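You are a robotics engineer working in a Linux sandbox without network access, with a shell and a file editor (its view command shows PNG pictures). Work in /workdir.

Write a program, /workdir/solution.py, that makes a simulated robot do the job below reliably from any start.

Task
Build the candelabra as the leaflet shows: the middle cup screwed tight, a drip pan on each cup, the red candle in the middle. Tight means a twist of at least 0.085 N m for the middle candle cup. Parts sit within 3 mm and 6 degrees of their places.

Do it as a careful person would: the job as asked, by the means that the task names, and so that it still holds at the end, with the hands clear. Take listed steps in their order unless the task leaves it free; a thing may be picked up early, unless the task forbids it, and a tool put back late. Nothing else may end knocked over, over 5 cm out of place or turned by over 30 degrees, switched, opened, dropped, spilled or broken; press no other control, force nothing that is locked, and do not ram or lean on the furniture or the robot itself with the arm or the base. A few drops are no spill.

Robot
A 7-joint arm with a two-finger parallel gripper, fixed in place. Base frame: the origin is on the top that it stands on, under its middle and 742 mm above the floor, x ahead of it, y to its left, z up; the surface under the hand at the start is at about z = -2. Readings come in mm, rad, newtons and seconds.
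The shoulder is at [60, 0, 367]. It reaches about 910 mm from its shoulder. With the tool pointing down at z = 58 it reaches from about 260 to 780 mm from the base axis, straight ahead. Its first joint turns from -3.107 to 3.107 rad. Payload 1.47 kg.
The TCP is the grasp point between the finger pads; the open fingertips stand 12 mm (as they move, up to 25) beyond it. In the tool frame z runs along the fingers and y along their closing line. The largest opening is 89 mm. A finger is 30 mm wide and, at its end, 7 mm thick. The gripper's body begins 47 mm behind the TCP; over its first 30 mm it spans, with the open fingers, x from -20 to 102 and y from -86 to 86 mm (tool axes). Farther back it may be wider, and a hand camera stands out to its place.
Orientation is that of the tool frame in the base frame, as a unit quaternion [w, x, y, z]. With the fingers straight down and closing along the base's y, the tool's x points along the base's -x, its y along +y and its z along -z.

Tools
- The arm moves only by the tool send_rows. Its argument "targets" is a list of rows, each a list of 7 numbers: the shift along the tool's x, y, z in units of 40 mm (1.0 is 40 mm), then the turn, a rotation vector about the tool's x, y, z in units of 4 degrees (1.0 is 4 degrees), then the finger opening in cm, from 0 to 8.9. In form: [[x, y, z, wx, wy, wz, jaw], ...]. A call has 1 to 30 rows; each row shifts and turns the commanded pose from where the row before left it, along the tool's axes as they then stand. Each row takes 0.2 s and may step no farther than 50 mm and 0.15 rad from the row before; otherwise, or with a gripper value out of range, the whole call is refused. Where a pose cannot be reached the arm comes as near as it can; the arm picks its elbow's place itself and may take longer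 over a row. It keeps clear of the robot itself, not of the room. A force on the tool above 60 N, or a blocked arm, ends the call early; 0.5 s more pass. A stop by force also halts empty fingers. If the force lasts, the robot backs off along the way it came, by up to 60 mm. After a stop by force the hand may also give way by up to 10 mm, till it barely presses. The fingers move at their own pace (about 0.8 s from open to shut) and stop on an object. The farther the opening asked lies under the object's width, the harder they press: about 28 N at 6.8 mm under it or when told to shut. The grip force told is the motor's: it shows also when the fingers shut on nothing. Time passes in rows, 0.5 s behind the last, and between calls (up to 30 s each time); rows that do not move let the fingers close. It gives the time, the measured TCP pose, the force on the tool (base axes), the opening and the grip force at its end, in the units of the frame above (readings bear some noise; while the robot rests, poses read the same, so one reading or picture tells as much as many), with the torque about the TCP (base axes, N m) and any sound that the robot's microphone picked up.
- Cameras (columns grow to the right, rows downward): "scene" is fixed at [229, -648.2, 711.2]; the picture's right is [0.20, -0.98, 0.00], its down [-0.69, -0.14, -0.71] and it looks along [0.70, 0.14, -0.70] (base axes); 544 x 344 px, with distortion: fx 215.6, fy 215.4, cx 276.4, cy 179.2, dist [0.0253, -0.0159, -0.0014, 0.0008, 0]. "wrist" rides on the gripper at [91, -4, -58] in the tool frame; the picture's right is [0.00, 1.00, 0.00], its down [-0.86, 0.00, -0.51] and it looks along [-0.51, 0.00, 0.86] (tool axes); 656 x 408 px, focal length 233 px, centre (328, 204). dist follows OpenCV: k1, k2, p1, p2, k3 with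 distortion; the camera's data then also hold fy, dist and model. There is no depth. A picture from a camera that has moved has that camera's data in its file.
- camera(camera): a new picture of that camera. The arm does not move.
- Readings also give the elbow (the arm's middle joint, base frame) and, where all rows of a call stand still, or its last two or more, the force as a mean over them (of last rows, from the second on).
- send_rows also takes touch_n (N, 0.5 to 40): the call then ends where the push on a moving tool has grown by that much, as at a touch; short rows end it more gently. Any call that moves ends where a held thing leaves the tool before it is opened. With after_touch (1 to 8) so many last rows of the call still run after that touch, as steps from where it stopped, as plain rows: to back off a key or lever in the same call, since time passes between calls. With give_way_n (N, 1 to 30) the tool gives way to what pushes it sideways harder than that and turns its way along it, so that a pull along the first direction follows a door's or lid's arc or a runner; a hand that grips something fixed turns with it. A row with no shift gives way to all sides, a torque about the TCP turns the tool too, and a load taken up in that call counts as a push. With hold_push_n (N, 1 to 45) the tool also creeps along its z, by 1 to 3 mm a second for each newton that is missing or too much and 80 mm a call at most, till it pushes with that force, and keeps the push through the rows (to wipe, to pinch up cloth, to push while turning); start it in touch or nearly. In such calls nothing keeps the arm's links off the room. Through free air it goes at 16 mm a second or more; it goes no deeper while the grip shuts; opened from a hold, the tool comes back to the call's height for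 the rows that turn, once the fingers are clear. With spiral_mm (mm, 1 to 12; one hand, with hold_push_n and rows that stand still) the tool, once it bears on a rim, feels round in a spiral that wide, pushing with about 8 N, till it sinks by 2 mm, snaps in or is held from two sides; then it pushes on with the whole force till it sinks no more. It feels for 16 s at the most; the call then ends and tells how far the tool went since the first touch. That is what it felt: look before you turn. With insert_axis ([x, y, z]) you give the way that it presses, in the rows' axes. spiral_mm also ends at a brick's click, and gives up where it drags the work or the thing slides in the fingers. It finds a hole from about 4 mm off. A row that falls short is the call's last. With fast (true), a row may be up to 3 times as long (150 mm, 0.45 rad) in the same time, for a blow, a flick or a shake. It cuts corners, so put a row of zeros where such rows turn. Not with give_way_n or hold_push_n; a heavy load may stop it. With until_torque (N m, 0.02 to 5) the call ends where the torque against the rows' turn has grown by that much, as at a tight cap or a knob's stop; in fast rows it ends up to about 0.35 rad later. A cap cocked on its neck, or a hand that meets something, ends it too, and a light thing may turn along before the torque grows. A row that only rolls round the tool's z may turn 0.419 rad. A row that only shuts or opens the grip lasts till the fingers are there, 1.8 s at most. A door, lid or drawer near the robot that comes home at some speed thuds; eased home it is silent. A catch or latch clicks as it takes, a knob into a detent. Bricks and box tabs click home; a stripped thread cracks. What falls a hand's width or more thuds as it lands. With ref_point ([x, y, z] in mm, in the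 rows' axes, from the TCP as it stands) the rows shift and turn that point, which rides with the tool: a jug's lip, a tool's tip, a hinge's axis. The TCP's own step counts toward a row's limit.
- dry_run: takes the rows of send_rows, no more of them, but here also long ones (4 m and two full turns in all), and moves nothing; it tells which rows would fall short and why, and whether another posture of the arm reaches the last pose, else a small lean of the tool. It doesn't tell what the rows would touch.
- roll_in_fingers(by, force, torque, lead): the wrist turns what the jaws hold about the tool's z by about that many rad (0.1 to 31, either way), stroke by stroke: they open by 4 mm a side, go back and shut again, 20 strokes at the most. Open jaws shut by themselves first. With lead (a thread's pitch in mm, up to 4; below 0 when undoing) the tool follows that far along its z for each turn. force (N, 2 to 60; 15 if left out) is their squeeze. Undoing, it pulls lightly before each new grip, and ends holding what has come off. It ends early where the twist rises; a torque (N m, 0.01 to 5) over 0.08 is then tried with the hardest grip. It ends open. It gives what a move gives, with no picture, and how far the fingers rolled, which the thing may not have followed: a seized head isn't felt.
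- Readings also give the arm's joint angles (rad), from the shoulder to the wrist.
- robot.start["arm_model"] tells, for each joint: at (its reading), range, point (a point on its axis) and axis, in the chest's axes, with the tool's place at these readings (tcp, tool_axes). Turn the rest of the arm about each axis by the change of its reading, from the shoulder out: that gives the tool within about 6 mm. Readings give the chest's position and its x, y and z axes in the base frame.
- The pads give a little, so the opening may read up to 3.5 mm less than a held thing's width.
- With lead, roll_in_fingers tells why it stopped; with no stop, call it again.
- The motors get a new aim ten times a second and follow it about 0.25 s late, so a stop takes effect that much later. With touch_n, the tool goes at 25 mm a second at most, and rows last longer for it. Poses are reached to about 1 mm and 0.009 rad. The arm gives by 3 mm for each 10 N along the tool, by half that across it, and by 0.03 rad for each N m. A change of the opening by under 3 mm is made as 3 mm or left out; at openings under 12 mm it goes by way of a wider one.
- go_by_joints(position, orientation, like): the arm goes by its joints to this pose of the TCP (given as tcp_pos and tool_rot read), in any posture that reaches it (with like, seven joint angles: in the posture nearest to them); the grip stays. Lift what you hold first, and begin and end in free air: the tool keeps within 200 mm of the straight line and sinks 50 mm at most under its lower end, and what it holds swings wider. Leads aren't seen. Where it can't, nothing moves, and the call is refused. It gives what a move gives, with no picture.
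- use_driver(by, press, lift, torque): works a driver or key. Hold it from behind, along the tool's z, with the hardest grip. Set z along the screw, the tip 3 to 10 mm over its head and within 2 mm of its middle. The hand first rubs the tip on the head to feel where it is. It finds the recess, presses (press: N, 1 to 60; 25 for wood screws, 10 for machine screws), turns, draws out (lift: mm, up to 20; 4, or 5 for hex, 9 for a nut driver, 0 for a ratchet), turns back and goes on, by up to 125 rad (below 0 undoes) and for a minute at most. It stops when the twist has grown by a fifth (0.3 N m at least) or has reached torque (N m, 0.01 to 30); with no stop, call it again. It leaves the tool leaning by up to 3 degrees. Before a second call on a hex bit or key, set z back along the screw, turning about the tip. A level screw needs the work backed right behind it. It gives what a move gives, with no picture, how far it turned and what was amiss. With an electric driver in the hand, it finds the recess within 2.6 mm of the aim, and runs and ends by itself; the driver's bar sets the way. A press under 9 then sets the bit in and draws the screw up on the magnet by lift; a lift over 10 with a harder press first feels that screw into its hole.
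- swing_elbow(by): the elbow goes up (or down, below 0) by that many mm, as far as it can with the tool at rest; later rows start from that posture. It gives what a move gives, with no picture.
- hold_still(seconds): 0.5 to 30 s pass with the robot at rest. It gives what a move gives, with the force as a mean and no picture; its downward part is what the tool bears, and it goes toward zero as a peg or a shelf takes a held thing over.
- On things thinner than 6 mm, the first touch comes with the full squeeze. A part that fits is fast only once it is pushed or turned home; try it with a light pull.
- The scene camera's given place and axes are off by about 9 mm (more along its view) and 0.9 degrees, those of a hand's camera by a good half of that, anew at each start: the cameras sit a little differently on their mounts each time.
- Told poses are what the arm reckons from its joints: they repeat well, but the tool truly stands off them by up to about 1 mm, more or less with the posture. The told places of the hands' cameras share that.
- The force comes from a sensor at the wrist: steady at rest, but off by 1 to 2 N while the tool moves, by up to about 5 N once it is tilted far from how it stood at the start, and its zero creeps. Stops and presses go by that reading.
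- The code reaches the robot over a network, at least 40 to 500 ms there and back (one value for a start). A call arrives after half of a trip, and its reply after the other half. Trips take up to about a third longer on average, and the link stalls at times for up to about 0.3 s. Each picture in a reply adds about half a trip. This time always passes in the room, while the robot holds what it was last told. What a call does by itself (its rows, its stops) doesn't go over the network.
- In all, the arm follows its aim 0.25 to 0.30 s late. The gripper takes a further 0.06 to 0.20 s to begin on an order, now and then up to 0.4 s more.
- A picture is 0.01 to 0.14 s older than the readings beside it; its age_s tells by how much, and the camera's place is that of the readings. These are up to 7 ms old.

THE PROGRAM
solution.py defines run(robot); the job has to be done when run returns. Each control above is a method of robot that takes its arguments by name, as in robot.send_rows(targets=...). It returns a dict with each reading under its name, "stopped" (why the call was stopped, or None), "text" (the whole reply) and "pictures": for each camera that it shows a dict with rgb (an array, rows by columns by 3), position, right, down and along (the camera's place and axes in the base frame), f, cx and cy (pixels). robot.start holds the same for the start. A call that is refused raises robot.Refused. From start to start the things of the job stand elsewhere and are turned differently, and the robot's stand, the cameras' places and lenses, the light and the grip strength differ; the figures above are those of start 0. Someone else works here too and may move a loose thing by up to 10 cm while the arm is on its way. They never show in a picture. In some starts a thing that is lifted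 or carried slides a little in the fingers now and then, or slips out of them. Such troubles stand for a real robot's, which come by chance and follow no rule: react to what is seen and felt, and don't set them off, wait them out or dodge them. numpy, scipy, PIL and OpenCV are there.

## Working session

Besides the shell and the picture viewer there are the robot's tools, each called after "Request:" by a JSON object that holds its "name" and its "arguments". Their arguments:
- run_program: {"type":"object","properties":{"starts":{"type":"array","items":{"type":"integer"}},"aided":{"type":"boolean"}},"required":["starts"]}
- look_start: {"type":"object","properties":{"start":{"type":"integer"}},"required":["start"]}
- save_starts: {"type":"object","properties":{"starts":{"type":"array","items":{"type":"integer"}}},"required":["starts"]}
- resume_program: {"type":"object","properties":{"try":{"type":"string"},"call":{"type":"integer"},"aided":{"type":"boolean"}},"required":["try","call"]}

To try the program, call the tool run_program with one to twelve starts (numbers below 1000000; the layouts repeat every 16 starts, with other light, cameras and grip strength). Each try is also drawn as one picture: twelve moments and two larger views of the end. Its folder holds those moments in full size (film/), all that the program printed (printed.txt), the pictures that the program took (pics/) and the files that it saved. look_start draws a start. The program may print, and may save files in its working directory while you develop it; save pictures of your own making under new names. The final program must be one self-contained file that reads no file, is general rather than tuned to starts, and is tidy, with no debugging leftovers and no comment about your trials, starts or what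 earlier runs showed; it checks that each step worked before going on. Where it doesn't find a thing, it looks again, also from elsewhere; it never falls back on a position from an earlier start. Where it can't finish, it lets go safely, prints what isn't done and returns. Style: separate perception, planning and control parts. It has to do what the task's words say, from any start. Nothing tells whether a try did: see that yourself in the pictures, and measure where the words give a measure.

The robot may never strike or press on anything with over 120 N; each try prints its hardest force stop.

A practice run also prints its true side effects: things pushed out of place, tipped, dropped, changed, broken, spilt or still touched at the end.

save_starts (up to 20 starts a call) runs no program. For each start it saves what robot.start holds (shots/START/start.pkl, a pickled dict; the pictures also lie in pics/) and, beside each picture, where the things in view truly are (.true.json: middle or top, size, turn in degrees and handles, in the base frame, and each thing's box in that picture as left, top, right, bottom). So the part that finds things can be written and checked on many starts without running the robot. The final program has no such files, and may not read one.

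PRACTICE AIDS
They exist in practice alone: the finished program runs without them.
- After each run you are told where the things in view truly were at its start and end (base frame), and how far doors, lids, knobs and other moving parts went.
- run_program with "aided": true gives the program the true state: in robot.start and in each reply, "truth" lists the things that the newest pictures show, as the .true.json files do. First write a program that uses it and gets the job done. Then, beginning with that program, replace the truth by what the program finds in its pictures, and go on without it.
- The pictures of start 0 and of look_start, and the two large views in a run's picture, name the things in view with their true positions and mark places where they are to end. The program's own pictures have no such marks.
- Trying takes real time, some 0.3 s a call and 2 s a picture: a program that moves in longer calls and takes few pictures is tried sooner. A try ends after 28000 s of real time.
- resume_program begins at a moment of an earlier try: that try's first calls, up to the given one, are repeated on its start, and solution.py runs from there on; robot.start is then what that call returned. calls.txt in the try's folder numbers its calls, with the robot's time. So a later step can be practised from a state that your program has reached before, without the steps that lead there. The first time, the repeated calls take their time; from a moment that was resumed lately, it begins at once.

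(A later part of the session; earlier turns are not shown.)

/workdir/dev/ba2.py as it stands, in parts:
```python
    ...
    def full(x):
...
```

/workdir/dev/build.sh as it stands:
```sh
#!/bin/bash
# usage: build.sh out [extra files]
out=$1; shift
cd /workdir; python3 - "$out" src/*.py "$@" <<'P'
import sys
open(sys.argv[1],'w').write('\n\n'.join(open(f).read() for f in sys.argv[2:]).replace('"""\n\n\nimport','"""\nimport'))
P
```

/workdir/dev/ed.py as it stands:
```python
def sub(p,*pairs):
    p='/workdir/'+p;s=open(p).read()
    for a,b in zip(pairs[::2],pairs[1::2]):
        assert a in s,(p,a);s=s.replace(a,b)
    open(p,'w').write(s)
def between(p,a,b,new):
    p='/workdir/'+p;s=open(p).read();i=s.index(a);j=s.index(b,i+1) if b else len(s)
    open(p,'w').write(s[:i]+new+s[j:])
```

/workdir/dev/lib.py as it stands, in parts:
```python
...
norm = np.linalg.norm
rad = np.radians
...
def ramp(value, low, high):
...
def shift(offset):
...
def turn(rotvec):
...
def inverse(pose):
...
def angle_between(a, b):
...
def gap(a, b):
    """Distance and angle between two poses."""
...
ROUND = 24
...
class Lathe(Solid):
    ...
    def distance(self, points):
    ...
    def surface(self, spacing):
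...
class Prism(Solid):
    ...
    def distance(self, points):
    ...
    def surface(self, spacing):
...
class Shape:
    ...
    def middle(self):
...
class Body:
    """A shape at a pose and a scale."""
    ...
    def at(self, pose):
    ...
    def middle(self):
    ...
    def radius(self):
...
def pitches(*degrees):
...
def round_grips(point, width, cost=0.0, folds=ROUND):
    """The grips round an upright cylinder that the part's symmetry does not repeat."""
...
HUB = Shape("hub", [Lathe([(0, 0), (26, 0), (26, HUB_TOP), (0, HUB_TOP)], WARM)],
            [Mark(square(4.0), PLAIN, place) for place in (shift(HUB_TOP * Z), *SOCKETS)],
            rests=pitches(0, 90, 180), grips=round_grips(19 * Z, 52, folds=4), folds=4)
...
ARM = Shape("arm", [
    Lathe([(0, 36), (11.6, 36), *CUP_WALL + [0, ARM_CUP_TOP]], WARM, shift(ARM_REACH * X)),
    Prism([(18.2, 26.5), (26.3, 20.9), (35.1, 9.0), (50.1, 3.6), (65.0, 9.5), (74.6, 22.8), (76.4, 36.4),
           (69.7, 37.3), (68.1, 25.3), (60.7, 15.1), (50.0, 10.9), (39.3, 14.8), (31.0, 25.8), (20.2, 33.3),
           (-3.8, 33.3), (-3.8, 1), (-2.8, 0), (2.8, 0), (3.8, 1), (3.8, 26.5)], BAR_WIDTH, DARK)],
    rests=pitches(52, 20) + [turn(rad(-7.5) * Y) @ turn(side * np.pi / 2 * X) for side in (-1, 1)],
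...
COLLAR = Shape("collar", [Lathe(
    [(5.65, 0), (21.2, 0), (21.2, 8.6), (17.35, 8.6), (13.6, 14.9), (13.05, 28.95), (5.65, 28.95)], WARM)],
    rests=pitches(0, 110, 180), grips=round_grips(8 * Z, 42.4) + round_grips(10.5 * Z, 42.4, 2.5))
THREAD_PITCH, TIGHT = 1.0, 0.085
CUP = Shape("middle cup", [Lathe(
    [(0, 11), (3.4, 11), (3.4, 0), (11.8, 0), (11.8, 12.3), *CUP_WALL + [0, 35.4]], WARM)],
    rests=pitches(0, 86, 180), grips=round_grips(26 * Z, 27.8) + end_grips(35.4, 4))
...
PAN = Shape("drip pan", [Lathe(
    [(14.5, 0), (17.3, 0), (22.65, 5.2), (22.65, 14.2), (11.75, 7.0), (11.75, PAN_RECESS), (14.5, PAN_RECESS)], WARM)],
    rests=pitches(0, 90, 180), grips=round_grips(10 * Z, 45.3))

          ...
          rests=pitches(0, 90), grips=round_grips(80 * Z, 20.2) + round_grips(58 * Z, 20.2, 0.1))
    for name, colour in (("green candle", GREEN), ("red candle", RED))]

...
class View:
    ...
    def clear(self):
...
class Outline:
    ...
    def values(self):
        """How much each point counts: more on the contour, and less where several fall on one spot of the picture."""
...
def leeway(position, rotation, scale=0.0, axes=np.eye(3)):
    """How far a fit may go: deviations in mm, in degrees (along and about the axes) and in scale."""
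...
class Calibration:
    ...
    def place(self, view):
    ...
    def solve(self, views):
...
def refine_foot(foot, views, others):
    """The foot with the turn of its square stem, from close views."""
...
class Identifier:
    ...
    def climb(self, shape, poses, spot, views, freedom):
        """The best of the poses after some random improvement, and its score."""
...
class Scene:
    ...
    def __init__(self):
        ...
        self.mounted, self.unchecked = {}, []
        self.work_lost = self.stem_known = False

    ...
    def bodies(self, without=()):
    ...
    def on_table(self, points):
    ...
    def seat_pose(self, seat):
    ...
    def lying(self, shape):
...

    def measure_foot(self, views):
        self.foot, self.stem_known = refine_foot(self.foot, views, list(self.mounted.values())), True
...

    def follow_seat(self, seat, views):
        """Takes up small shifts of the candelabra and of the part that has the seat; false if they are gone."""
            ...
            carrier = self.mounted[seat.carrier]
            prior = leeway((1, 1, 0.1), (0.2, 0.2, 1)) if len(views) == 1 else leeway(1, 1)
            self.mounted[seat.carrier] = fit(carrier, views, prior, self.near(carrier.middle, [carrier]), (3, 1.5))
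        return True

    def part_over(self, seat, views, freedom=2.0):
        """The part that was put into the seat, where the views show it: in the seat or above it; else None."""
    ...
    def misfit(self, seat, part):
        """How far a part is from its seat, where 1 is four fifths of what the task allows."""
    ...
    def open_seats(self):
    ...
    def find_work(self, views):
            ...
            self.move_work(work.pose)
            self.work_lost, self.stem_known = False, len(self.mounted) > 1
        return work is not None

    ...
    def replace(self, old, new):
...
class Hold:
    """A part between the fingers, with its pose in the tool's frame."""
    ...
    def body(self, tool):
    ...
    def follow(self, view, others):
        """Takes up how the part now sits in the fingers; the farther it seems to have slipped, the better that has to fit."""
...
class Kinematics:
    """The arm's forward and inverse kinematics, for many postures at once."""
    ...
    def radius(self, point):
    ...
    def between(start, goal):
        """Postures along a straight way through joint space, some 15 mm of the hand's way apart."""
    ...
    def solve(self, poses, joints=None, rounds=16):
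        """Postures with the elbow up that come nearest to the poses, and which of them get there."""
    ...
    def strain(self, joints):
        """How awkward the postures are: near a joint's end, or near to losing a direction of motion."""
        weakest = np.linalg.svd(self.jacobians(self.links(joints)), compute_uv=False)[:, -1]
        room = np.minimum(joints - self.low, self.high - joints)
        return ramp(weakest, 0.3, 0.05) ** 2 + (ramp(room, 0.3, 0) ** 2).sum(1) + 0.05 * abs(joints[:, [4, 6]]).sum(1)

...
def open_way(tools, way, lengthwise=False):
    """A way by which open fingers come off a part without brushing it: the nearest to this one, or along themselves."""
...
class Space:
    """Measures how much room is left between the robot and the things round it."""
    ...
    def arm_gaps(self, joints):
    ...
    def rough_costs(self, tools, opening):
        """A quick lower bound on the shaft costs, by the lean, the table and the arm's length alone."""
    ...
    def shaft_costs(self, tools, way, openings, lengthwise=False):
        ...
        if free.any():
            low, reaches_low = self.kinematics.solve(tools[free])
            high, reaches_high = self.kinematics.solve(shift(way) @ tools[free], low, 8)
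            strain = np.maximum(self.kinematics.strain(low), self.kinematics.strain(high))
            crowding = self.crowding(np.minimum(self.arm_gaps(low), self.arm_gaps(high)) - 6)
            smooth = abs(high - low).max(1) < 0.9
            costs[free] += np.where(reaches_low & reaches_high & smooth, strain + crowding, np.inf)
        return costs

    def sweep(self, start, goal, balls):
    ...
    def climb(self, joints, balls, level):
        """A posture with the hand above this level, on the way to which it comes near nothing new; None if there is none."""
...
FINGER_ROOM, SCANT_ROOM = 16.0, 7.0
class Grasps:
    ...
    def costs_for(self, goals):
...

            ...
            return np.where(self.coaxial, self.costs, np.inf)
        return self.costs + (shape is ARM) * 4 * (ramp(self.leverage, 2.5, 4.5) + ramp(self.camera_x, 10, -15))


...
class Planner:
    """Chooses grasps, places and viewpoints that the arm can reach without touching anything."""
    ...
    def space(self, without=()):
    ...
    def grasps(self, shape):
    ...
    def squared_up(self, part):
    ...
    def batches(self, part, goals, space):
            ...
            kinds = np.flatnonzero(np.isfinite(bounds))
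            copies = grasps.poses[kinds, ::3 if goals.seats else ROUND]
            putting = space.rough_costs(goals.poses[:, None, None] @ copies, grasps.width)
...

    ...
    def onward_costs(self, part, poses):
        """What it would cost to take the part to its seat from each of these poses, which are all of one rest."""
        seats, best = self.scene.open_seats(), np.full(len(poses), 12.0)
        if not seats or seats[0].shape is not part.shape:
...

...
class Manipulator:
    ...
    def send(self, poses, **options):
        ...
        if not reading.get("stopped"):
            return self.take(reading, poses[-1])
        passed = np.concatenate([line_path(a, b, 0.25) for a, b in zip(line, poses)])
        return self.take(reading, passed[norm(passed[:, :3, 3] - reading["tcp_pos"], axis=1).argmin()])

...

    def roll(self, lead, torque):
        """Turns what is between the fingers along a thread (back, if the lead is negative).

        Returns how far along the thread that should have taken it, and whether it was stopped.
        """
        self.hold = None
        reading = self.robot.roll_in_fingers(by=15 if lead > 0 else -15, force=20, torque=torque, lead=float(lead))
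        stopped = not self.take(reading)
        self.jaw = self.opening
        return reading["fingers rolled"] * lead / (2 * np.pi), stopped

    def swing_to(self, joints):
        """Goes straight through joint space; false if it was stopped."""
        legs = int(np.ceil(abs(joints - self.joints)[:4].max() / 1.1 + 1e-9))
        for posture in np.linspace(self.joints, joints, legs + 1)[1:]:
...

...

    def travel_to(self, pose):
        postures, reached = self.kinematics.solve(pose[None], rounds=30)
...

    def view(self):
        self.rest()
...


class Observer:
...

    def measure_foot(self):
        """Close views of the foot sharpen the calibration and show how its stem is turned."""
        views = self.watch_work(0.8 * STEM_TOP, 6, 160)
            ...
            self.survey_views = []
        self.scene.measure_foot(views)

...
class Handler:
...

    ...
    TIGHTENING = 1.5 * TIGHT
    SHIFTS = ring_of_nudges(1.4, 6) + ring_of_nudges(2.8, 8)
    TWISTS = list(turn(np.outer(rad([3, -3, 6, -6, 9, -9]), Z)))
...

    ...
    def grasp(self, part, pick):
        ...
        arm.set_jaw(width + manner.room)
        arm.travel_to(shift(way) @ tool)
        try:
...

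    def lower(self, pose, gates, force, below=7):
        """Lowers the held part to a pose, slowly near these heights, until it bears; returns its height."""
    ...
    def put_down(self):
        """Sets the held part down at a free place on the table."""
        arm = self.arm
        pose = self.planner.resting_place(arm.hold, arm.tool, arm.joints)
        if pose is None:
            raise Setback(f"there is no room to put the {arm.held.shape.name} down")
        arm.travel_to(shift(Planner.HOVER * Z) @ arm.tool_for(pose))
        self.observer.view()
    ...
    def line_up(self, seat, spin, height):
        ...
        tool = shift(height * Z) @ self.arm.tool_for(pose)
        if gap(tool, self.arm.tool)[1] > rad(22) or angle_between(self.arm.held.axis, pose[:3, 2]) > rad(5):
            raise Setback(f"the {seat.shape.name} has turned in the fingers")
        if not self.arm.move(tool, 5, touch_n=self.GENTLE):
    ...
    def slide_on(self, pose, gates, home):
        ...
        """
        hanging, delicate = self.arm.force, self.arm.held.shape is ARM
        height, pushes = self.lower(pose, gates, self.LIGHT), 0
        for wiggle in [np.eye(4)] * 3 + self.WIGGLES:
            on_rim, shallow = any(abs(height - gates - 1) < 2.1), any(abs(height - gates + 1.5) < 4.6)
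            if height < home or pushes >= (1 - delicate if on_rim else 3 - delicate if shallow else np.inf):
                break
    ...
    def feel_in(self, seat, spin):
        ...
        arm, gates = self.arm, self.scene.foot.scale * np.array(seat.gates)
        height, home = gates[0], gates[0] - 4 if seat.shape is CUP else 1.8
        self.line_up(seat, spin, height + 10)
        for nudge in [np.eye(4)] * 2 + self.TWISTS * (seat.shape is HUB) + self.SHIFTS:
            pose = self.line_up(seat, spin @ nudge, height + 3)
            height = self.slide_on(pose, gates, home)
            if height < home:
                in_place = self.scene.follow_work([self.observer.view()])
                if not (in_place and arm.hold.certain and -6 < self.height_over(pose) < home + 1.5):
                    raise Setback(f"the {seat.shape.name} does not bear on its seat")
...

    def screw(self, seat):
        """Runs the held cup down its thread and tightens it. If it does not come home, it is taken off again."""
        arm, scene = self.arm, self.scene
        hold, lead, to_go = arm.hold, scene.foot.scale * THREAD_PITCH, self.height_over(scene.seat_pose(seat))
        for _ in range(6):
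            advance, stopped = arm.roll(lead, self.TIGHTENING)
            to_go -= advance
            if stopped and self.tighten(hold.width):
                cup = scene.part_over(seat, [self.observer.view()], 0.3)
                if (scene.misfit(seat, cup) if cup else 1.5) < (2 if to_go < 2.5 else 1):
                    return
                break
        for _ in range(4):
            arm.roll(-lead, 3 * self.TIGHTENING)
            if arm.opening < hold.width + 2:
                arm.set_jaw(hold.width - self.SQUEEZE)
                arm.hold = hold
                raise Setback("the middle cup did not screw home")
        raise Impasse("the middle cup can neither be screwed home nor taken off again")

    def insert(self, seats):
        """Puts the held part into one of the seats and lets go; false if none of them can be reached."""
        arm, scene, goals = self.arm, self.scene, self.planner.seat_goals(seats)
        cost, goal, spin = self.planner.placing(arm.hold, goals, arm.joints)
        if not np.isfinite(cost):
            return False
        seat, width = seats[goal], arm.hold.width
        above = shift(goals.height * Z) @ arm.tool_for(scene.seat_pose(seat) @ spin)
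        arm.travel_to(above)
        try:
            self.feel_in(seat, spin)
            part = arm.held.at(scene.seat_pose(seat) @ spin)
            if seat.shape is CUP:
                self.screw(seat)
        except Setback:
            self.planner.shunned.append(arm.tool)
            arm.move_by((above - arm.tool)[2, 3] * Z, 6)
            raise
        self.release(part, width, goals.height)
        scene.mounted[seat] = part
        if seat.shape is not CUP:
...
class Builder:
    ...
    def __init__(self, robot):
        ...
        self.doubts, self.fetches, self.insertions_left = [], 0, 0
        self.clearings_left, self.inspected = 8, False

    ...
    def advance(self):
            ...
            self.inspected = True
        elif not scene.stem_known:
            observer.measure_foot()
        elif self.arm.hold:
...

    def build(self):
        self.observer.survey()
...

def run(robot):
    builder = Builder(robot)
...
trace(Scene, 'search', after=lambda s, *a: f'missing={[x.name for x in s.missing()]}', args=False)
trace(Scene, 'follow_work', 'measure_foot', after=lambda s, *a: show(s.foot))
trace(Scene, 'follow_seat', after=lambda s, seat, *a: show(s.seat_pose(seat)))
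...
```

```bash
cd /workdir; python3 - <<'E'
import sys;sys.path.insert(0,'dev')
from ed import *
sub('src/36_scene.py','self.work_lost = self.stem_known = False','self.work_lost = self.work_measured = False',
'self.work_lost, self.stem_known = False, len(self.mounted) > 1','self.work_lost = self.work_measured = False',
'''            prior = leeway((1, 1, 0.1), (0.2, 0.2, 1)) if len(views) == 1 else leeway(1, 1)
''','''            rocks = seat.carrier.shape is HUB and len(views) > 1
            prior = leeway(1, 1) if rocks else leeway((1, 1, 0.1), (0.2, 0.2, 1))
''')
between('src/36_scene.py','    def measure_foot(','    def follow_seat','''    def measure_work(self, views):
        """Takes up how the foot's stem is turned or, once that is covered, how the bare arms hang."""
        if len(self.mounted) < 2:
            self.foot = refine_foot(self.foot, views, list(self.mounted.values()))
            self.loose = [Body(body.shape, body.pose, self.foot.scale) for body in self.loose]
        carriers = [seat.carrier for seat in self.mounted]
        for seat, part in self.mounted.items():
            if seat.shape is ARM and seat not in carriers:
                self.mounted[seat] = self.part_over(seat, views) or part
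        self.work_measured = True

''')
sub('src/52_observer.py','''    def measure_foot(self):
        """Close views of the foot sharpen the calibration and show how its stem is turned."""''','''    def measure_work(self):
        """Measures the candelabra in close views, which at first also sharpen the calibration."""''','self.scene.measure_foot(views)','self.scene.measure_work(views)')
sub('src/56_builder.py','''not scene.stem_known:
            observer.measure_foot()''','''not scene.work_measured:
            observer.measure_work()''')
sub('dev/debug.py',"'measure_foot'","'measure_work'")

# travel
between('src/50_manipulator.py','    def travel_to(','    def view(','''    def travel_to(self, pose, way):
        """Goes to the far end of a straight way that leads away from this pose."""
        near, _ = self.kinematics.solve(pose[None])
        far, reached = self.kinematics.solve(shift(way) @ pose[None], near)
        try:
            self.travel(far[reached])
        except Setback:
            self.planner.shunned.append(pose)
            raise

''')
between('src/50_manipulator.py','    def roll(','    def swing_to(','''    def roll(self, lead, torque):
        """Winds the wrist up and turns what is between the fingers along a thread (back, if the lead is negative).

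        Returns how far along the thread that should have taken it, and why it was stopped, if it was.
        """
        self.hold = None
        winding = -np.sign(lead) - self.joints[6]
        self.follow(self.aim @ turn(np.outer(np.linspace(0, winding, 2 + int(abs(winding) / 0.13)), Z)))
        reading = self.robot.roll_in_fingers(by=15 if lead > 0 else -15, force=20, torque=torque, lead=float(lead))
        self.take(reading)
        self.jaw = self.opening
        return reading["fingers rolled"] * lead / (2 * np.pi), reading["stopped"] or ""

''')
sub('src/50_manipulator.py','''            return self.take(reading, poses[-1])
''','''            return self.take(reading, poses[-1]) and gap(poses[-1], self.told)[0] < 4
''')
sub('src/42_space.py','''            low, reaches_low = self.kinematics.solve(tools[free])
            high, reaches_high = self.kinematics.solve(shift(way) @ tools[free], low, 8)
            strain = np.maximum(self.kinematics.strain(low), self.kinematics.strain(high))
            crowding = self.crowding(np.minimum(self.arm_gaps(low), self.arm_gaps(high)) - 6)
            smooth = abs(high - low).max(1) < 0.9
            costs[free] += np.where(reaches_low & reaches_high & smooth, strain + crowding, np.inf)
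        return costs
''','''            near, reached = self.kinematics.solve(tools[free])
            worst = self.posture_costs(near, reached)
            for offset in [way] + [open_way(tools[free], way, True)] * lengthwise:
                far, reached = self.kinematics.solve(shift(offset) @ tools[free], near, 8)
                worst = np.maximum(worst, self.posture_costs(far, reached & (abs(far - near).max(1) < 0.9)))
            costs[free] += worst
        return costs

    def posture_costs(self, joints, usable):
        return np.where(usable, self.kinematics.strain(joints) + self.crowding(self.arm_gaps(joints) - 6), np.inf)
''')
sub('src/40_kinematics.py','''near a joint's end, or near to losing a direction of motion."""''','''near a joint's end, near to losing a direction of motion, or elbow out."""''',
'''        return ramp(weakest, 0.3, 0.05) ** 2 + (ramp(room, 0.3, 0) ** 2).sum(1) + 0.05 * abs(joints[:, [4, 6]]).sum(1)''',
'''        return ramp(weakest, 0.3, 0.05) ** 2 + (ramp(room, 0.3, 0) ** 2).sum(1) + abs(joints) @ [0, 0, 1.5, 0, 0.05, 0, 0.05]''')

# handler
sub('src/54_handler.py','arm.travel_to(shift(way) @ tool)','arm.travel_to(tool, way)',
'arm.travel_to(shift(Planner.HOVER * Z) @ arm.tool_for(pose))','arm.travel_to(arm.tool_for(pose), Planner.HOVER * Z)',
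'''    SHIFTS = ring_of_nudges(1.4, 6) + ring_of_nudges(2.8, 8)''','''    SHIFTS = ring_of_nudges(1.2, 6) + ring_of_nudges(2.5, 8)''',
'def lower(self, pose, gates, force, below=7)','def lower(self, pose, gates, force, below=10)',
'''        if gap(tool, self.arm.tool)[1] > rad(22) or angle_between(self.arm.held.axis, pose[:3, 2]) > rad(5):
            raise Setback(f"the {seat.shape.name} has turned in the fingers")''',
'''        askew = gap(tool, self.arm.tool)[1] > rad(22) or angle_between(self.arm.held.axis, pose[:3, 2]) > rad(5)
        if askew or not self.arm.hold.certain:
            raise Setback(f"the {seat.shape.name} has turned in the fingers")''',
'''        hanging, delicate = self.arm.force, self.arm.held.shape is ARM
        height, pushes = self.lower(pose, gates, self.LIGHT), 0
''','''        hanging, delicate = self.arm.force, self.arm.held.shape is ARM
        allowed = (0, 2, 4) if delicate else (1, 3, 7)
        height, pushes = self.lower(pose, gates, self.LIGHT), 0
''','''pushes >= (1 - delicate if on_rim else 3 - delicate if shallow else np.inf):''','''pushes >= allowed[0 if on_rim else 1 if shallow else 2]:''',
'''        height, home = gates[0], gates[0] - 4 if seat.shape is CUP else 1.8
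''','''        height, home = gates[0], gates[0] - 4 if seat.shape is CUP else 1.8
        unseen_slide = 5.0 * (seat.shape in CANDLES)
''','''            if height < home:
                in_place''','''            if height < home + unseen_slide:
                in_place''','''-6 < self.height_over(pose) < home + 1.5)''','''-9 < self.height_over(pose) < home + unseen_slide + 1.5)''')
between('src/54_handler.py','    def screw(',None,'''    def screw(self, seat):
        """Runs the held cup down its thread and tightens it. If it does not come home, it is taken off again."""
        arm, scene = self.arm, self.scene
        hold, lead, to_go = arm.hold, scene.foot.scale * THREAD_PITCH, self.height_over(scene.seat_pose(seat))
        scene.work_lost = True
        for _ in range(6):
            advance, stop = arm.roll(lead, self.TIGHTENING)
            to_go -= advance
            if stop and self.tighten(hold.width):
                cup = scene.part_over(seat, [self.observer.view()], 0.3)
                if (scene.misfit(seat, cup) if cup else 1.5) < (2 if to_go < 2.5 else 1):
                    return
                break
        for _ in range(5):
            if "come off" in arm.roll(-lead, 3 * self.TIGHTENING)[1]:
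                arm.set_jaw(hold.width - self.SQUEEZE)
                arm.hold = hold
                raise Setback("the middle cup did not screw home")
            arm.set_jaw(hold.width + FINGER_ROOM)
        raise Impasse("the middle cup can neither be screwed home nor taken off again")

    def insert(self, seats):
        """Puts the held part into one of the seats and lets go; false if none of them can be reached.

        A part that does not go in is lifted off again, unless it sticks fast; then it is left there to be looked at.
        """
        arm, scene, goals = self.arm, self.scene, self.planner.seat_goals(seats)
        cost, goal, spin = self.planner.placing(arm.hold, goals, arm.joints)
        if not np.isfinite(cost):
            return False
        seat, hold = seats[goal], arm.hold
        arm.travel_to(arm.tool_for(scene.seat_pose(seat) @ spin), goals.height * Z)
        above = arm.aim
        try:
            self.feel_in(seat, spin)
            if seat.shape is CUP:
                self.screw(seat)
        except Setback:
            self.planner.shunned.append(stuck := arm.aim)
            if arm.move_by((above - stuck)[2, 3] * Z, 5, touch_n=self.SNAGGED) or not arm.hold:
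                raise
            arm.move(stuck, 4, touch_n=2 * self.SNAGGED)
            if seat.shape is CUP:
                self.screw(seat)
        part = hold.part.at(scene.seat_pose(seat) @ spin)
        self.release(part, hold.width, goals.height)
        scene.mounted[seat] = part
        if seat.shape is not CUP:
            scene.unchecked.append(seat)
        return True
''')
sub('src/54_handler.py','''        arm = self.arm
        arm.rest()
        slack = arm.twist''','''        arm = self.arm
        arm.set_jaw(width + FINGER_ROOM)
        arm.rest()
        slack = arm.twist''')
sub('src/44_grasps.py','''        return self.costs + (shape is ARM) * 4 * (ramp(self.leverage, 2.5, 4.5) + ramp(self.camera_x, 10, -15))
''','''        if shape is ARM:
            return np.where(self.camera_x > 0, self.costs + 4 * ramp(self.leverage, 2.5, 4.5) + 2 * ramp(self.camera_x, 15, 0), np.inf)
        return self.costs
''')
sub('src/22_parts.py','rests=pitches(0, 90, 180), grips=round_grips(10 * Z, 45.3))','rests=pitches(0, 86, 180), grips=round_grips(10 * Z, 45.3) + round_grips(6 * Z, 45.3, 2.5))')
between('src/56_builder.py','    def build(','def run(','''    def attempt(self, step):
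        """Takes a step; after a setback, says so and notes where to look again. Returns what the step does, else true."""
        try:
            return step()
        except (Setback, self.arm.robot.Refused) as setback:
            if str(setback) not in self.reported:
                print(f"Trying again: {setback}.")
            self.reported.add(str(setback))
            if (place := getattr(setback, "place", None)) is not None:
                self.doubts.append(place)
            return True

    def build(self):
        self.observer.survey()
        most, idle = 0, 0
        while self.attempt(self.advance):
            idle += 1
            if len(self.scene.mounted) > most and not self.scene.unchecked:
                most, idle, self.fetches, self.reported = len(self.scene.mounted), 0, 0, set()
            if idle > self.PATIENCE:
                raise Impasse("too many tries have failed")

    def withdraw(self):
        """Sets down what the hand still holds and takes the hand clear."""
        for _ in range(4):
            if self.arm.hold:
                self.attempt(self.handler.put_down)
        self.attempt(lambda: self.arm.climb(self.scene.skyline + 120))


''')
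sub('src/56_builder.py','self.clearings_left, self.inspected = 8, False','self.clearings_left, self.inspected, self.reported = 8, False, set()')
E
grep -n "stem_known\|measure_foot" src/* dev/*.py | grep -v lib.py | cut -c1-120; cat dev/t17.py; grep -h "come off" runs/*/log.txt | head -2 | cut -c1-250
```

```text
dev/e7.py:4:        b.observer.survey(); b.observer.measure_foot()
from tools import *
C=pickle.load(open('cal.pkl','rb'));PP=pickle.load(open('parts.pkl','rb'))
SH={s.name:s for s in (COLUMN,HUB,ARM,COLLAR,CUP,PAN,*CANDLES)}
def scene(s):
    c=C[s];S=Scene();S.foot=foot=Body(FOOT,*c['foot']);S.screens=[STAND]+[Body(LEAFLET,*p) for p in c['leaf']];S.rack=Body(RACK,c['rack'],foot.scale)
    S.loose=[Body(SH[n],p,foot.scale) for n,p in PP[s][0]]
    S.block=Body(BLOCK,PP[s][1],foot.scale) if PP[s][1] is not None else None
    S.mark_tabletop();return S
def one(s):
    S=scene(s);V=views(s)[:11];k=3.2
    xs=np.arange(-100,1100,k);ys=np.arange(750,-750,-k);G=np.stack([*np.meshgrid(xs,ys),np.full((len(ys),len(xs)),S.table)],-1)
    acc=np.zeros(G.shape);W=np.zeros(G.shape[:2])
    for v in V:
        p=v.project(G).astype(np.float32);m=cv2.remap(v.uncovered(S.screens),p[...,0],p[...,1],0)*(1e3/norm(G-v.eye,axis=-1))**8
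        acc+=cv2.remap(v.rgb,p[...,0],p[...,1],1)*m[...,None];W+=m
    im=np.ascontiguousarray((acc/(W[...,None]+1e-9)).astype(np.uint8)[...,::-1])
    px=lambda P:np.c_[(P[:,0]+100)/k,(750-P[:,1])/k].astype(np.int32)
    cv2.polylines(im,[cv2.convexHull(px(S.tabletop.points))],True,(255,0,0))
    for b in S.screens: cv2.polylines(im,[cv2.convexHull(px(b.surface))],True,(0,0,255))
    cv2.putText(im,str(s),(5,20),0,.7,(0,255,255),2);return im
if __name__=='__main__':
    sheet(pmap(one,STARTS),5)
[531]     roll {'by': -15, 'force': 20, 'torque': 0.3825, 'lead': -1.0304119758429735} t=1284 p=[388.6  83.8 161.3] F=[-0.1 -0.9  0.3] w=28.1 it has come off its thread and is still held {'fingers rolled': -10.647, 'strokes': 4} clock: 1284.5
stopped: it has come off its thread and is still held
```

```bash
cd /workdir; dev/build.sh dev/lib.py dev/debug.py; cd dev; cat > t24.py <<'E'
from t17 import *
lib.log=lambda *a:0
def case(a):
    name,ri,seed=a;shape=SH[name];rng=np.random.default_rng(seed);s=STARTS[seed%len(STARTS)]
    S=scene(s);K=Kinematics(start(s));P=Planner(K,S);q=np.zeros(7);t0=time.process_time()
    while (seats:=S.open_seats())[0].shape is not shape or len(seats)>2:
        seat=seats[0];S.mounted[seat]=Body(seat.shape,S.seat_pose(seat),S.foot.scale)
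        if S.lying(seat.shape): S.replace(S.lying(seat.shape)[0],None)
    S.replace(S.lying(shape)[0],None)
    for _ in range(999):
        spot=S.foot.position+rng.uniform(-260,260,3)*[1,1,0];part=Body(shape,turn(rng.uniform(0,7)*Z)@shape.rests[ri],S.foot.scale)
        part=part.at(shift(spot-np.r_[part.middle[:2],part.surface[:,2].min()])@part.pose)
        if S.on_table(spot[None])[0] and K.radius(spot)>300 and min(b.distance(part.surface).min() for b in S.bodies())>5: break
    S.replace(None,part);out=[f'{name.split()[-1]}/{ri} s{seed} r{K.radius(spot):.0f} f{norm(spot-S.foot.position):.0f}:']
    for n in range(1,7):
        part=S.replace(part,P.squared_up(part));pk=P.choose_pick(part,seats,n)
        if not pk: out.append('NONE');break
        if pk.goals.seats: out.append(f'ok{pk.cost:.0f}');break
        tool=part.pose@pk.grasp;h=Hold(part.at(inverse(pk.grasp)),pk.grip);S.replace(part,None)
        pose=P.resting_place(h,tool,q)
        if pose is None: out.append('NOREST');break
        part=S.replace(None,part.at(pose));out.append(f'>{np.degrees(angle_between(part.axis,Z)):.0f}')
    else: out.append('LOOP')
    print(*out,f'({time.process_time()-t0:.0f}s)',end=' | ',flush=True)
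if __name__=='__main__':
    names=sys.argv[2:] or [n for n in SH if n!='red candle'];k=0;cases=[]
    for n in names:
        for ri in range(len(SH[n].rests)):
            if ri or n=='arm':
                for j in range(int(sys.argv[1])): k+=1;cases.append((n,ri,k))
    pmap(case,cases)
E
timeout 575 python3 t24.py 2
```

```text
column/1 s1 r364 f106: >90 ok4 (3s) | column/1 s2 r403 f162: >0 ok2 (4s) | hub/1 s3 r588 f235: >0 ok2 (5s) | hub/1 s4 r770 f230: >90 ok3 (5s) | hub/2 s5 r351 f240: >180 >180 >180 >180 >180 >180 LOOP (31s) | arm/0 s7 r377 f232: ok3 (2s) | hub/2 s6 r627 f93: >180 >180 >180 >180 >180 >180 LOOP (34s) | arm/0 s8 r406 f116: ok3 (2s) | arm/1 s9 r649 f222: ok2 (2s) | arm/1 s10 r434 f137: ok2 (2s) | arm/2 s11 r304 f193: >90 ok5 (5s) | arm/2 s12 r325 f160: >90 ok5 (5s) | arm/3 s14 r454 f168: ok6 (4s) | arm/3 s13 r513 f199: >20 ok2 (5s) | collar/1 s15 r735 f188: >110 ok6 (5s) | collar/1 s16 r597 f257: >110 >110 >110 >110 >110 >110 LOOP (17s) | collar/2 s18 r433 f125: >110 ok7 (5s) | collar/2 s17 r632 f252: >180 >110 >110 >110 >110 >110 LOOP (17s) | cup/1 s19 r425 f150: >0 ok0 (1s) | cup/1 s20 r435 f116: >0 ok0 (1s) | cup/2 s21 r683 f156: >180 >180 >180 >180 >180 >180 LOOP (5s) | pan/1 s23 r512 f125: ok3 (0s) | cup/2 s22 r472 f171: >180 >180 >180 >180 >180 >180 LOOP (5s) | pan/1 s24 r440 f101: >86 ok2 (5s) | pan/2 s25 r321 f167: >180 >180 >180 >180 >180 >180 LOOP (28s) | pan/2 s26 r513 f138: >180 >180 >180 >180 >180 >180 LOOP (25s) | candle/1 s27 r496 f141: >90 ok4 (5s) | candle/1 s28 r502 f149: >90 ok4 (4s) | 
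```

```bash
cd /workdir; ls shots | tr '\n' ' '; cd dev; cat > t25.py <<'E'
from t17 import *
lib.log=lambda *a:0
# range of leans (about the closing axis) at which each shape can be taken in each rest on a bare table
S=scene(0);K=Kinematics(start(0));P=Planner(K,S);sp=Space(K,0,[])
for shape in (HUB,COLLAR,CUP,PAN):
  for G in P.grasps(shape)[::6 if shape is HUB else 1]:
    print(shape.name,G.grip.place[:3,3],G.grip.width,end=': ')
    tilt=np.round(np.degrees(np.arctan2(*(inverse(G.grip.place)@G.poses[:,0])[:,[0,2],2].T*[[-1],[-1]])))
    for rest in shape.rests:
        b=Body(shape,rest,S.foot.scale);b=b.at(shift([450,0,-b.surface[:,2].min()])@rest)
        ok=np.isfinite(sp.rough_costs(b.pose@G.poses[:,0],G.width));t=np.sort(tilt[ok]%360 if rest[2,2]<.5 else tilt[ok])
        print(f'[{np.degrees(angle_between(b.axis,Z)):.0f}]',t[[0,-1]] if ok.any() else None,end=' ')
    print()
E
timeout 200 python3 t25.py
```

```text
0 1 10 11 12 13 14 15 2 3 4 5 6 7 8 9 hub [ 0.  0. 19.] 52: [0] [-70.  40.] [90] [200. 310.] [180] [120. 210.] 
collar [0. 0. 8.] 42.4: [0] [-60.  30.] [110] [180. 290.] [180] [110. 220.] 
collar [ 0.   0.  10.5] 42.4: [0] [-70.  30.] [110] [180. 290.] [180] [110. 220.] 
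middle cup [ 0.  0. 26.] 27.8: [0] [-70.  40.] [86] [210. 310.] [180] [110. 210.] 
middle cup [ 4.   0.  17.7] 35.4: [0] None [86] [110. 210.] [180] None 
middle cup [ 4.   0.  17.7] 35.4: [0] None [86] [110. 210.] [180] None 
drip pan [ 0.  0. 10.] 45.3: [0] [-70.  30.] [86] [200. 310.] [180] None 
drip pan [0. 0. 6.] 45.3: [0] [-0. -0.] [86] [200. 310.] [180] [120. 210.] 
```

```bash
cd /workdir/dev; cat > t26.py <<'E'
from t24 import *
import t24
f=Planner.pick
def pk(s,part,goals):
    r=f(s,part,goals);print('  pick to',('seat' if goals.seats else round(np.degrees(angle_between(goals.poses[0,:3,2],Z)))),'goalcost %.1f'%goals.costs.min(),'batches',len(s.batches(part,goals,s.space([part]))),r and round(r.cost,1),r and np.round(r.grasp[:3,2],2));n[0]+=1
    if n[0]%4==0: raise StopIteration
    return r
n=[0];Planner.pick=pk
for a in (('drip pan',2,26),('hub',2,5),('middle cup',2,22),('collar',1,16)):
    try: print(a);case(a)
    except StopIteration: pass
E
timeout 300 python3 t26.py
```

```text
('drip pan', 2, 26)
  pick to seat goalcost 0.0 batches 0 None None
  pick to 0 goalcost 4.9 batches 0 None None
  pick to 86 goalcost 9.9 batches 0 None None
  pick to 180 goalcost 40.1 batches 2 44.9 [ 0. -0.  1.]
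('hub', 2, 5)
  pick to seat goalcost 0.0 batches 0 None None
  pick to 0 goalcost 4.7 batches 0 None None
  pick to 90 goalcost 9.3 batches 0 None None
  pick to 180 goalcost 40.4 batches 6 42.7 [-0. -0.  1.]
('middle cup', 2, 22)
  pick to seat goalcost 0.0 batches 0 None None
  pick to 0 goalcost 1.1 batches 0 None None
  pick to 86 goalcost 38.2 batches 0 None None
  pick to 180 goalcost 40.2 batches 5 41.5 [ 0. -0.  1.]
('collar', 1, 16)
  pick to seat goalcost 0.0 batches 2 None None
  pick to 0 goalcost 9.4 batches 0 None None
  pick to 110 goalcost 38.1 batches 28 39.0 [ 0.94 -0.    0.34]
  pick to 180 goalcost 40.1 batches 14 42.9 [0.77 0.   0.64]
```

```bash
cd /workdir; grep -n "class Shape" -A22 src/20_solids.py; grep -n "rests" src/* | cut -c1-150
```

```text
189:class Shape:
190-    """A rigid thing.
191-
192-    rests: the rotations in which it can lie on the table, the handiest first.
193-    folds: how often it repeats in a full turn about its z axis.
194-    """
195-
196-    def __init__(self, name, solids, marks=(), rests=(), grips=(), folds=ROUND):
197-        self.name, self.solids, self.marks = name, list(solids), list(marks)
198-        self.rests, self.grips, self.folds = rests, grips, folds
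199-
200-    @cached_property
201-    def bounds(self):
202-        corners = np.vstack([apply(s.pose, grid(*zip(s.low, s.high))) for s in self.solids])
203-        return corners.min(0), corners.max(0)
204-
205-    @cached_property
206-    def surface(self):
207-        return np.vstack([apply(s.pose, s.surface(6.0)) for s in self.solids])
208-
209-    @property
210-    def middle(self):
211-        return np.mean(self.bounds, 0)
src/20_solids.py:192:    rests: the rotations in which it can lie on the table, the handiest first.
src/20_solids.py:196:    def __init__(self, name, solids, marks=(), rests=(), grips=(), folds=ROUND):
src/20_solids.py:198:        self.rests, self.grips, self.folds = rests, grips, folds
src/22_parts.py:44:    rests=pitches(0, 90), grips=round_grips(22 * Z, 34.3) + end_grips(41.6, 8))
src/22_parts.py:50:            rests=pitches(0, 90, 180), grips=round_grips(19 * Z, 52, folds=4), folds=4)
src/22_parts.py:59:    rests=pitches(52, 20) + [turn(rad(-7.5) * Y) @ turn(side * np.pi / 2 * X) for side in (-1, 1)],
src/22_parts.py:66:    rests=pitches(0, 110, 180), grips=round_grips(8 * Z, 42.4) + round_grips(10.5 * Z, 42.4, 2.5))
src/22_parts.py:71:    rests=pitches(0, 86, 180), grips=round_grips(26 * Z, 27.8) + end_grips(35.4, 4))
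src/22_parts.py:76:    rests=pitches(0, 86, 180), grips=round_grips(10 * Z, 45.3) + round_grips(6 * Z, 45.3, 2.5))
src/22_parts.py:80:          rests=pitches(0, 90), grips=round_grips(80 * Z, 20.2) + round_grips(58 * Z, 20.2, 0.1))
src/34_search.py:209:        """Bodies to start fitting from: in the shape's rests, or else in any pose at all."""
src/34_search.py:217:            for rest in shape.rests:
src/44_grasps.py:231:        picks = [self.pick(part, goals) for rank, rest in enumerate(part.shape.rests) if (goals := self.rest_goals(part, rest, ra
src/44_grasps.py:253:        """A pose on the table for the held part: in one of its rests if possible, else as the hand holds it."""
src/44_grasps.py:256:        for rank, rest in enumerate([*hold.part.shape.rests, *as_held]):
src/44_grasps.py:257:            if (best is None or rank < len(hold.part.shape.rests)) and (goals := self.rest_goals(hold.body(tool), rest, rank)):
```

```bash
cd /workdir; python3 - <<'E'
import sys;sys.path.insert(0,'dev')
from ed import *
sub('src/20_solids.py','''the handiest first.
''','''the handiest first.
    tilts: rotations in which it can be let go so that it tips into a handier rest.
''','rests=(), grips=(), folds=ROUND):','rests=(), tilts=(), grips=(), folds=ROUND):',
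'self.rests, self.grips, self.folds = rests, grips, folds','self.rests, self.stances, self.grips, self.folds = rests, [*rests, *tilts], grips, folds')
sub('src/22_parts.py','rests=pitches(0, 90, 180), grips=round_grips(19','rests=pitches(0, 90, 180), tilts=pitches(108), grips=round_grips(19',
'rests=pitches(0, 110, 180),','rests=pitches(0, 110, 180), tilts=pitches(35),',
'rests=pitches(0, 86, 180), grips=round_grips(26','rests=pitches(0, 86, 180), tilts=pitches(115), grips=round_grips(26',
'rests=pitches(0, 86, 180), grips=round_grips(10','rests=pitches(0, 90, 180), tilts=pitches(30, 102), grips=round_grips(10')
sub('src/44_grasps.py','enumerate(part.shape.rests)','enumerate(part.shape.stances)','[*hold.part.shape.rests,','[*hold.part.shape.stances,','len(hold.part.shape.rests)','len(hold.part.shape.stances)',
'np.full(len(poses), 12.0)','np.full(len(poses), 10 + 2.5 * angle_between(poses[0, :3, 2], Z))')
E
dev/build.sh dev/lib.py dev/debug.py; cd dev; timeout 575 python3 t24.py 3 hub collar "middle cup" "drip pan"
```

```text
hub/1 s1 r364 f106: ok3 (0s) | hub/1 s2 r403 f162: ok4 (1s) | hub/2 s4 r770 f230: >90 ok3 (8s) | hub/1 s3 r588 f235: >0 ok2 (8s) | hub/2 s5 r351 f240: >108 ok3 (8s) | hub/2 s6 r627 f93: >108 ok4 (8s) | collar/1 s8 r406 f116: >35 ok3 (6s) | collar/1 s7 r392 f220: >35 ok2 (7s) | collar/1 s9 r649 f222: >35 ok2 (5s) | collar/2 s10 r499 f189: >110 >35 ok2 (10s) | collar/2 s11 r304 f193: >110 >110 >35 ok2 (14s) | cup/1 s13 r513 f199: >86 >0 ok0 (2s) | collar/2 s12 r325 f160: >110 >35 ok2 (12s) | cup/1 s15 r656 f192: >0 ok0 (2s) | cup/1 s14 r574 f145: >86 >86 >0 ok0 (4s) | cup/2 s17 r632 f252: >115 >86 >0 ok0 (3s) | cup/2 s16 r597 f257: >115 >86 >86 >0 ok0 (4s) | pan/1 s19 r476 f225: ok3 (0s) | cup/2 s18 r433 f125: >115 >86 >0 ok0 (4s) | pan/1 s20 r435 f116: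 >0 ok2 (11s) | pan/1 s21 r683 f156: >90 ok3 (9s) | pan/2 s22 r472 f171: >102 ok4 (11s) | pan/2 s24 r440 f101: NONE (5s) | pan/2 s23 r512 f125: >180 >180 >180 >180 >180 >180 LOOP (57s) | 
```

```bash
cd /workdir; grep -n "^ROUND" src/*; python3 - <<'E'
import sys;sys.path.insert(0,'dev')
from ed import *
sub('src/44_grasps.py','copies = grasps.poses[kinds, ::3 if goals.seats else ROUND]','copies = grasps.poses[kinds, ::max(part.shape.folds // (8 if goals.seats else 2), 1)]')
E
dev/build.sh dev/lib.py dev/debug.py; cd dev; timeout 575 python3 -c "
from t24 import *
pmap(case,[('drip pan',2,k) for k in range(22,46)])"
```

```text
src/20_solids.py:5:ROUND = 24
pan/2 s23 r512 f125: >90 ok3 (10s) | pan/2 s22 r472 f171: >102 ok3 (11s) | pan/2 s24 r440 f101: NONE (5s) | pan/2 s25 r321 f167: >90 ok3 (10s) | pan/2 s26 r513 f138: >90 ok3 (9s) | pan/2 s27 r496 f141: >90 ok3 (10s) | pan/2 s28 r502 f149: >90 ok3 (11s) | pan/2 s29 r660 f182: >102 ok3 (10s) | pan/2 s30 r507 f142: >102 ok3 (10s) | pan/2 s31 r374 f152: >90 ok3 (9s) | pan/2 s32 r363 f264: >90 ok3 (10s) | pan/2 s33 r386 f206: >90 ok3 (9s) | pan/2 s34 r510 f150: >90 ok3 (9s) | pan/2 s35 r450 f87: NONE (4s) | pan/2 s36 r613 f95: NONE (5s) | pan/2 s37 r367 f156: >90 ok3 (12s) | pan/2 s38 r406 f130: >90 ok3 (10s) | pan/2 s39 r673 f157: >102 ok3 (10s) | pan/2 s40 r514 f156: >90 ok3 (10s) | pan/2 s41 r418 f105: NONE (4s) | pan/2 s42 r565 f146: >102 ok4 (9s) | pan/2 s43 r592 f250: >102 ok3 (9s) | pan/2 s45 r566 f145: NONE (5s) | pan/2 s44 r364 f256: >90 ok3 (9s) | 
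```

```bash
cd /workdir
grep -l "parts.pkl" dev/*.py; dev/build.sh solution.py dev/debug.py; cd dev; timeout 500 python3 t18.py 1 13 8 14 2>&1 | cut -c1-250
```

```text
dev/t10.py
dev/t17.py
dev/t7.py
1 arm53:3.8 arm53:3.4 arm52>(11) arm20:2.0 arm53>(9) arm20:1.9 coll>(16) coll:3.0 cup85>(6) cpu=21/2
13 * pan>(2) arm53>(9) arm20:2.0 arm20c:3.9 arm52>(9) arm20:2.1 arm91>(17) arm20:2.2 coll:2.9 cup85>(5) cpu=23/5
14 * coll>(2) * cup84>(3) arm90>(26) arm90c:5.1 arm53:4.2 arm53>(13) arm52:2.4 arm53>(8) arm52:2.4 pan:4.5 cpu=24/4
8 * pan>(2) * pan>(2) arm53:3.9 arm53>(11) arm52:2.3 arm53>(9) arm52:2.3 arm53>(8) arm52:2.3 coll:2.7 cup85>(6) cpu=31/4
```

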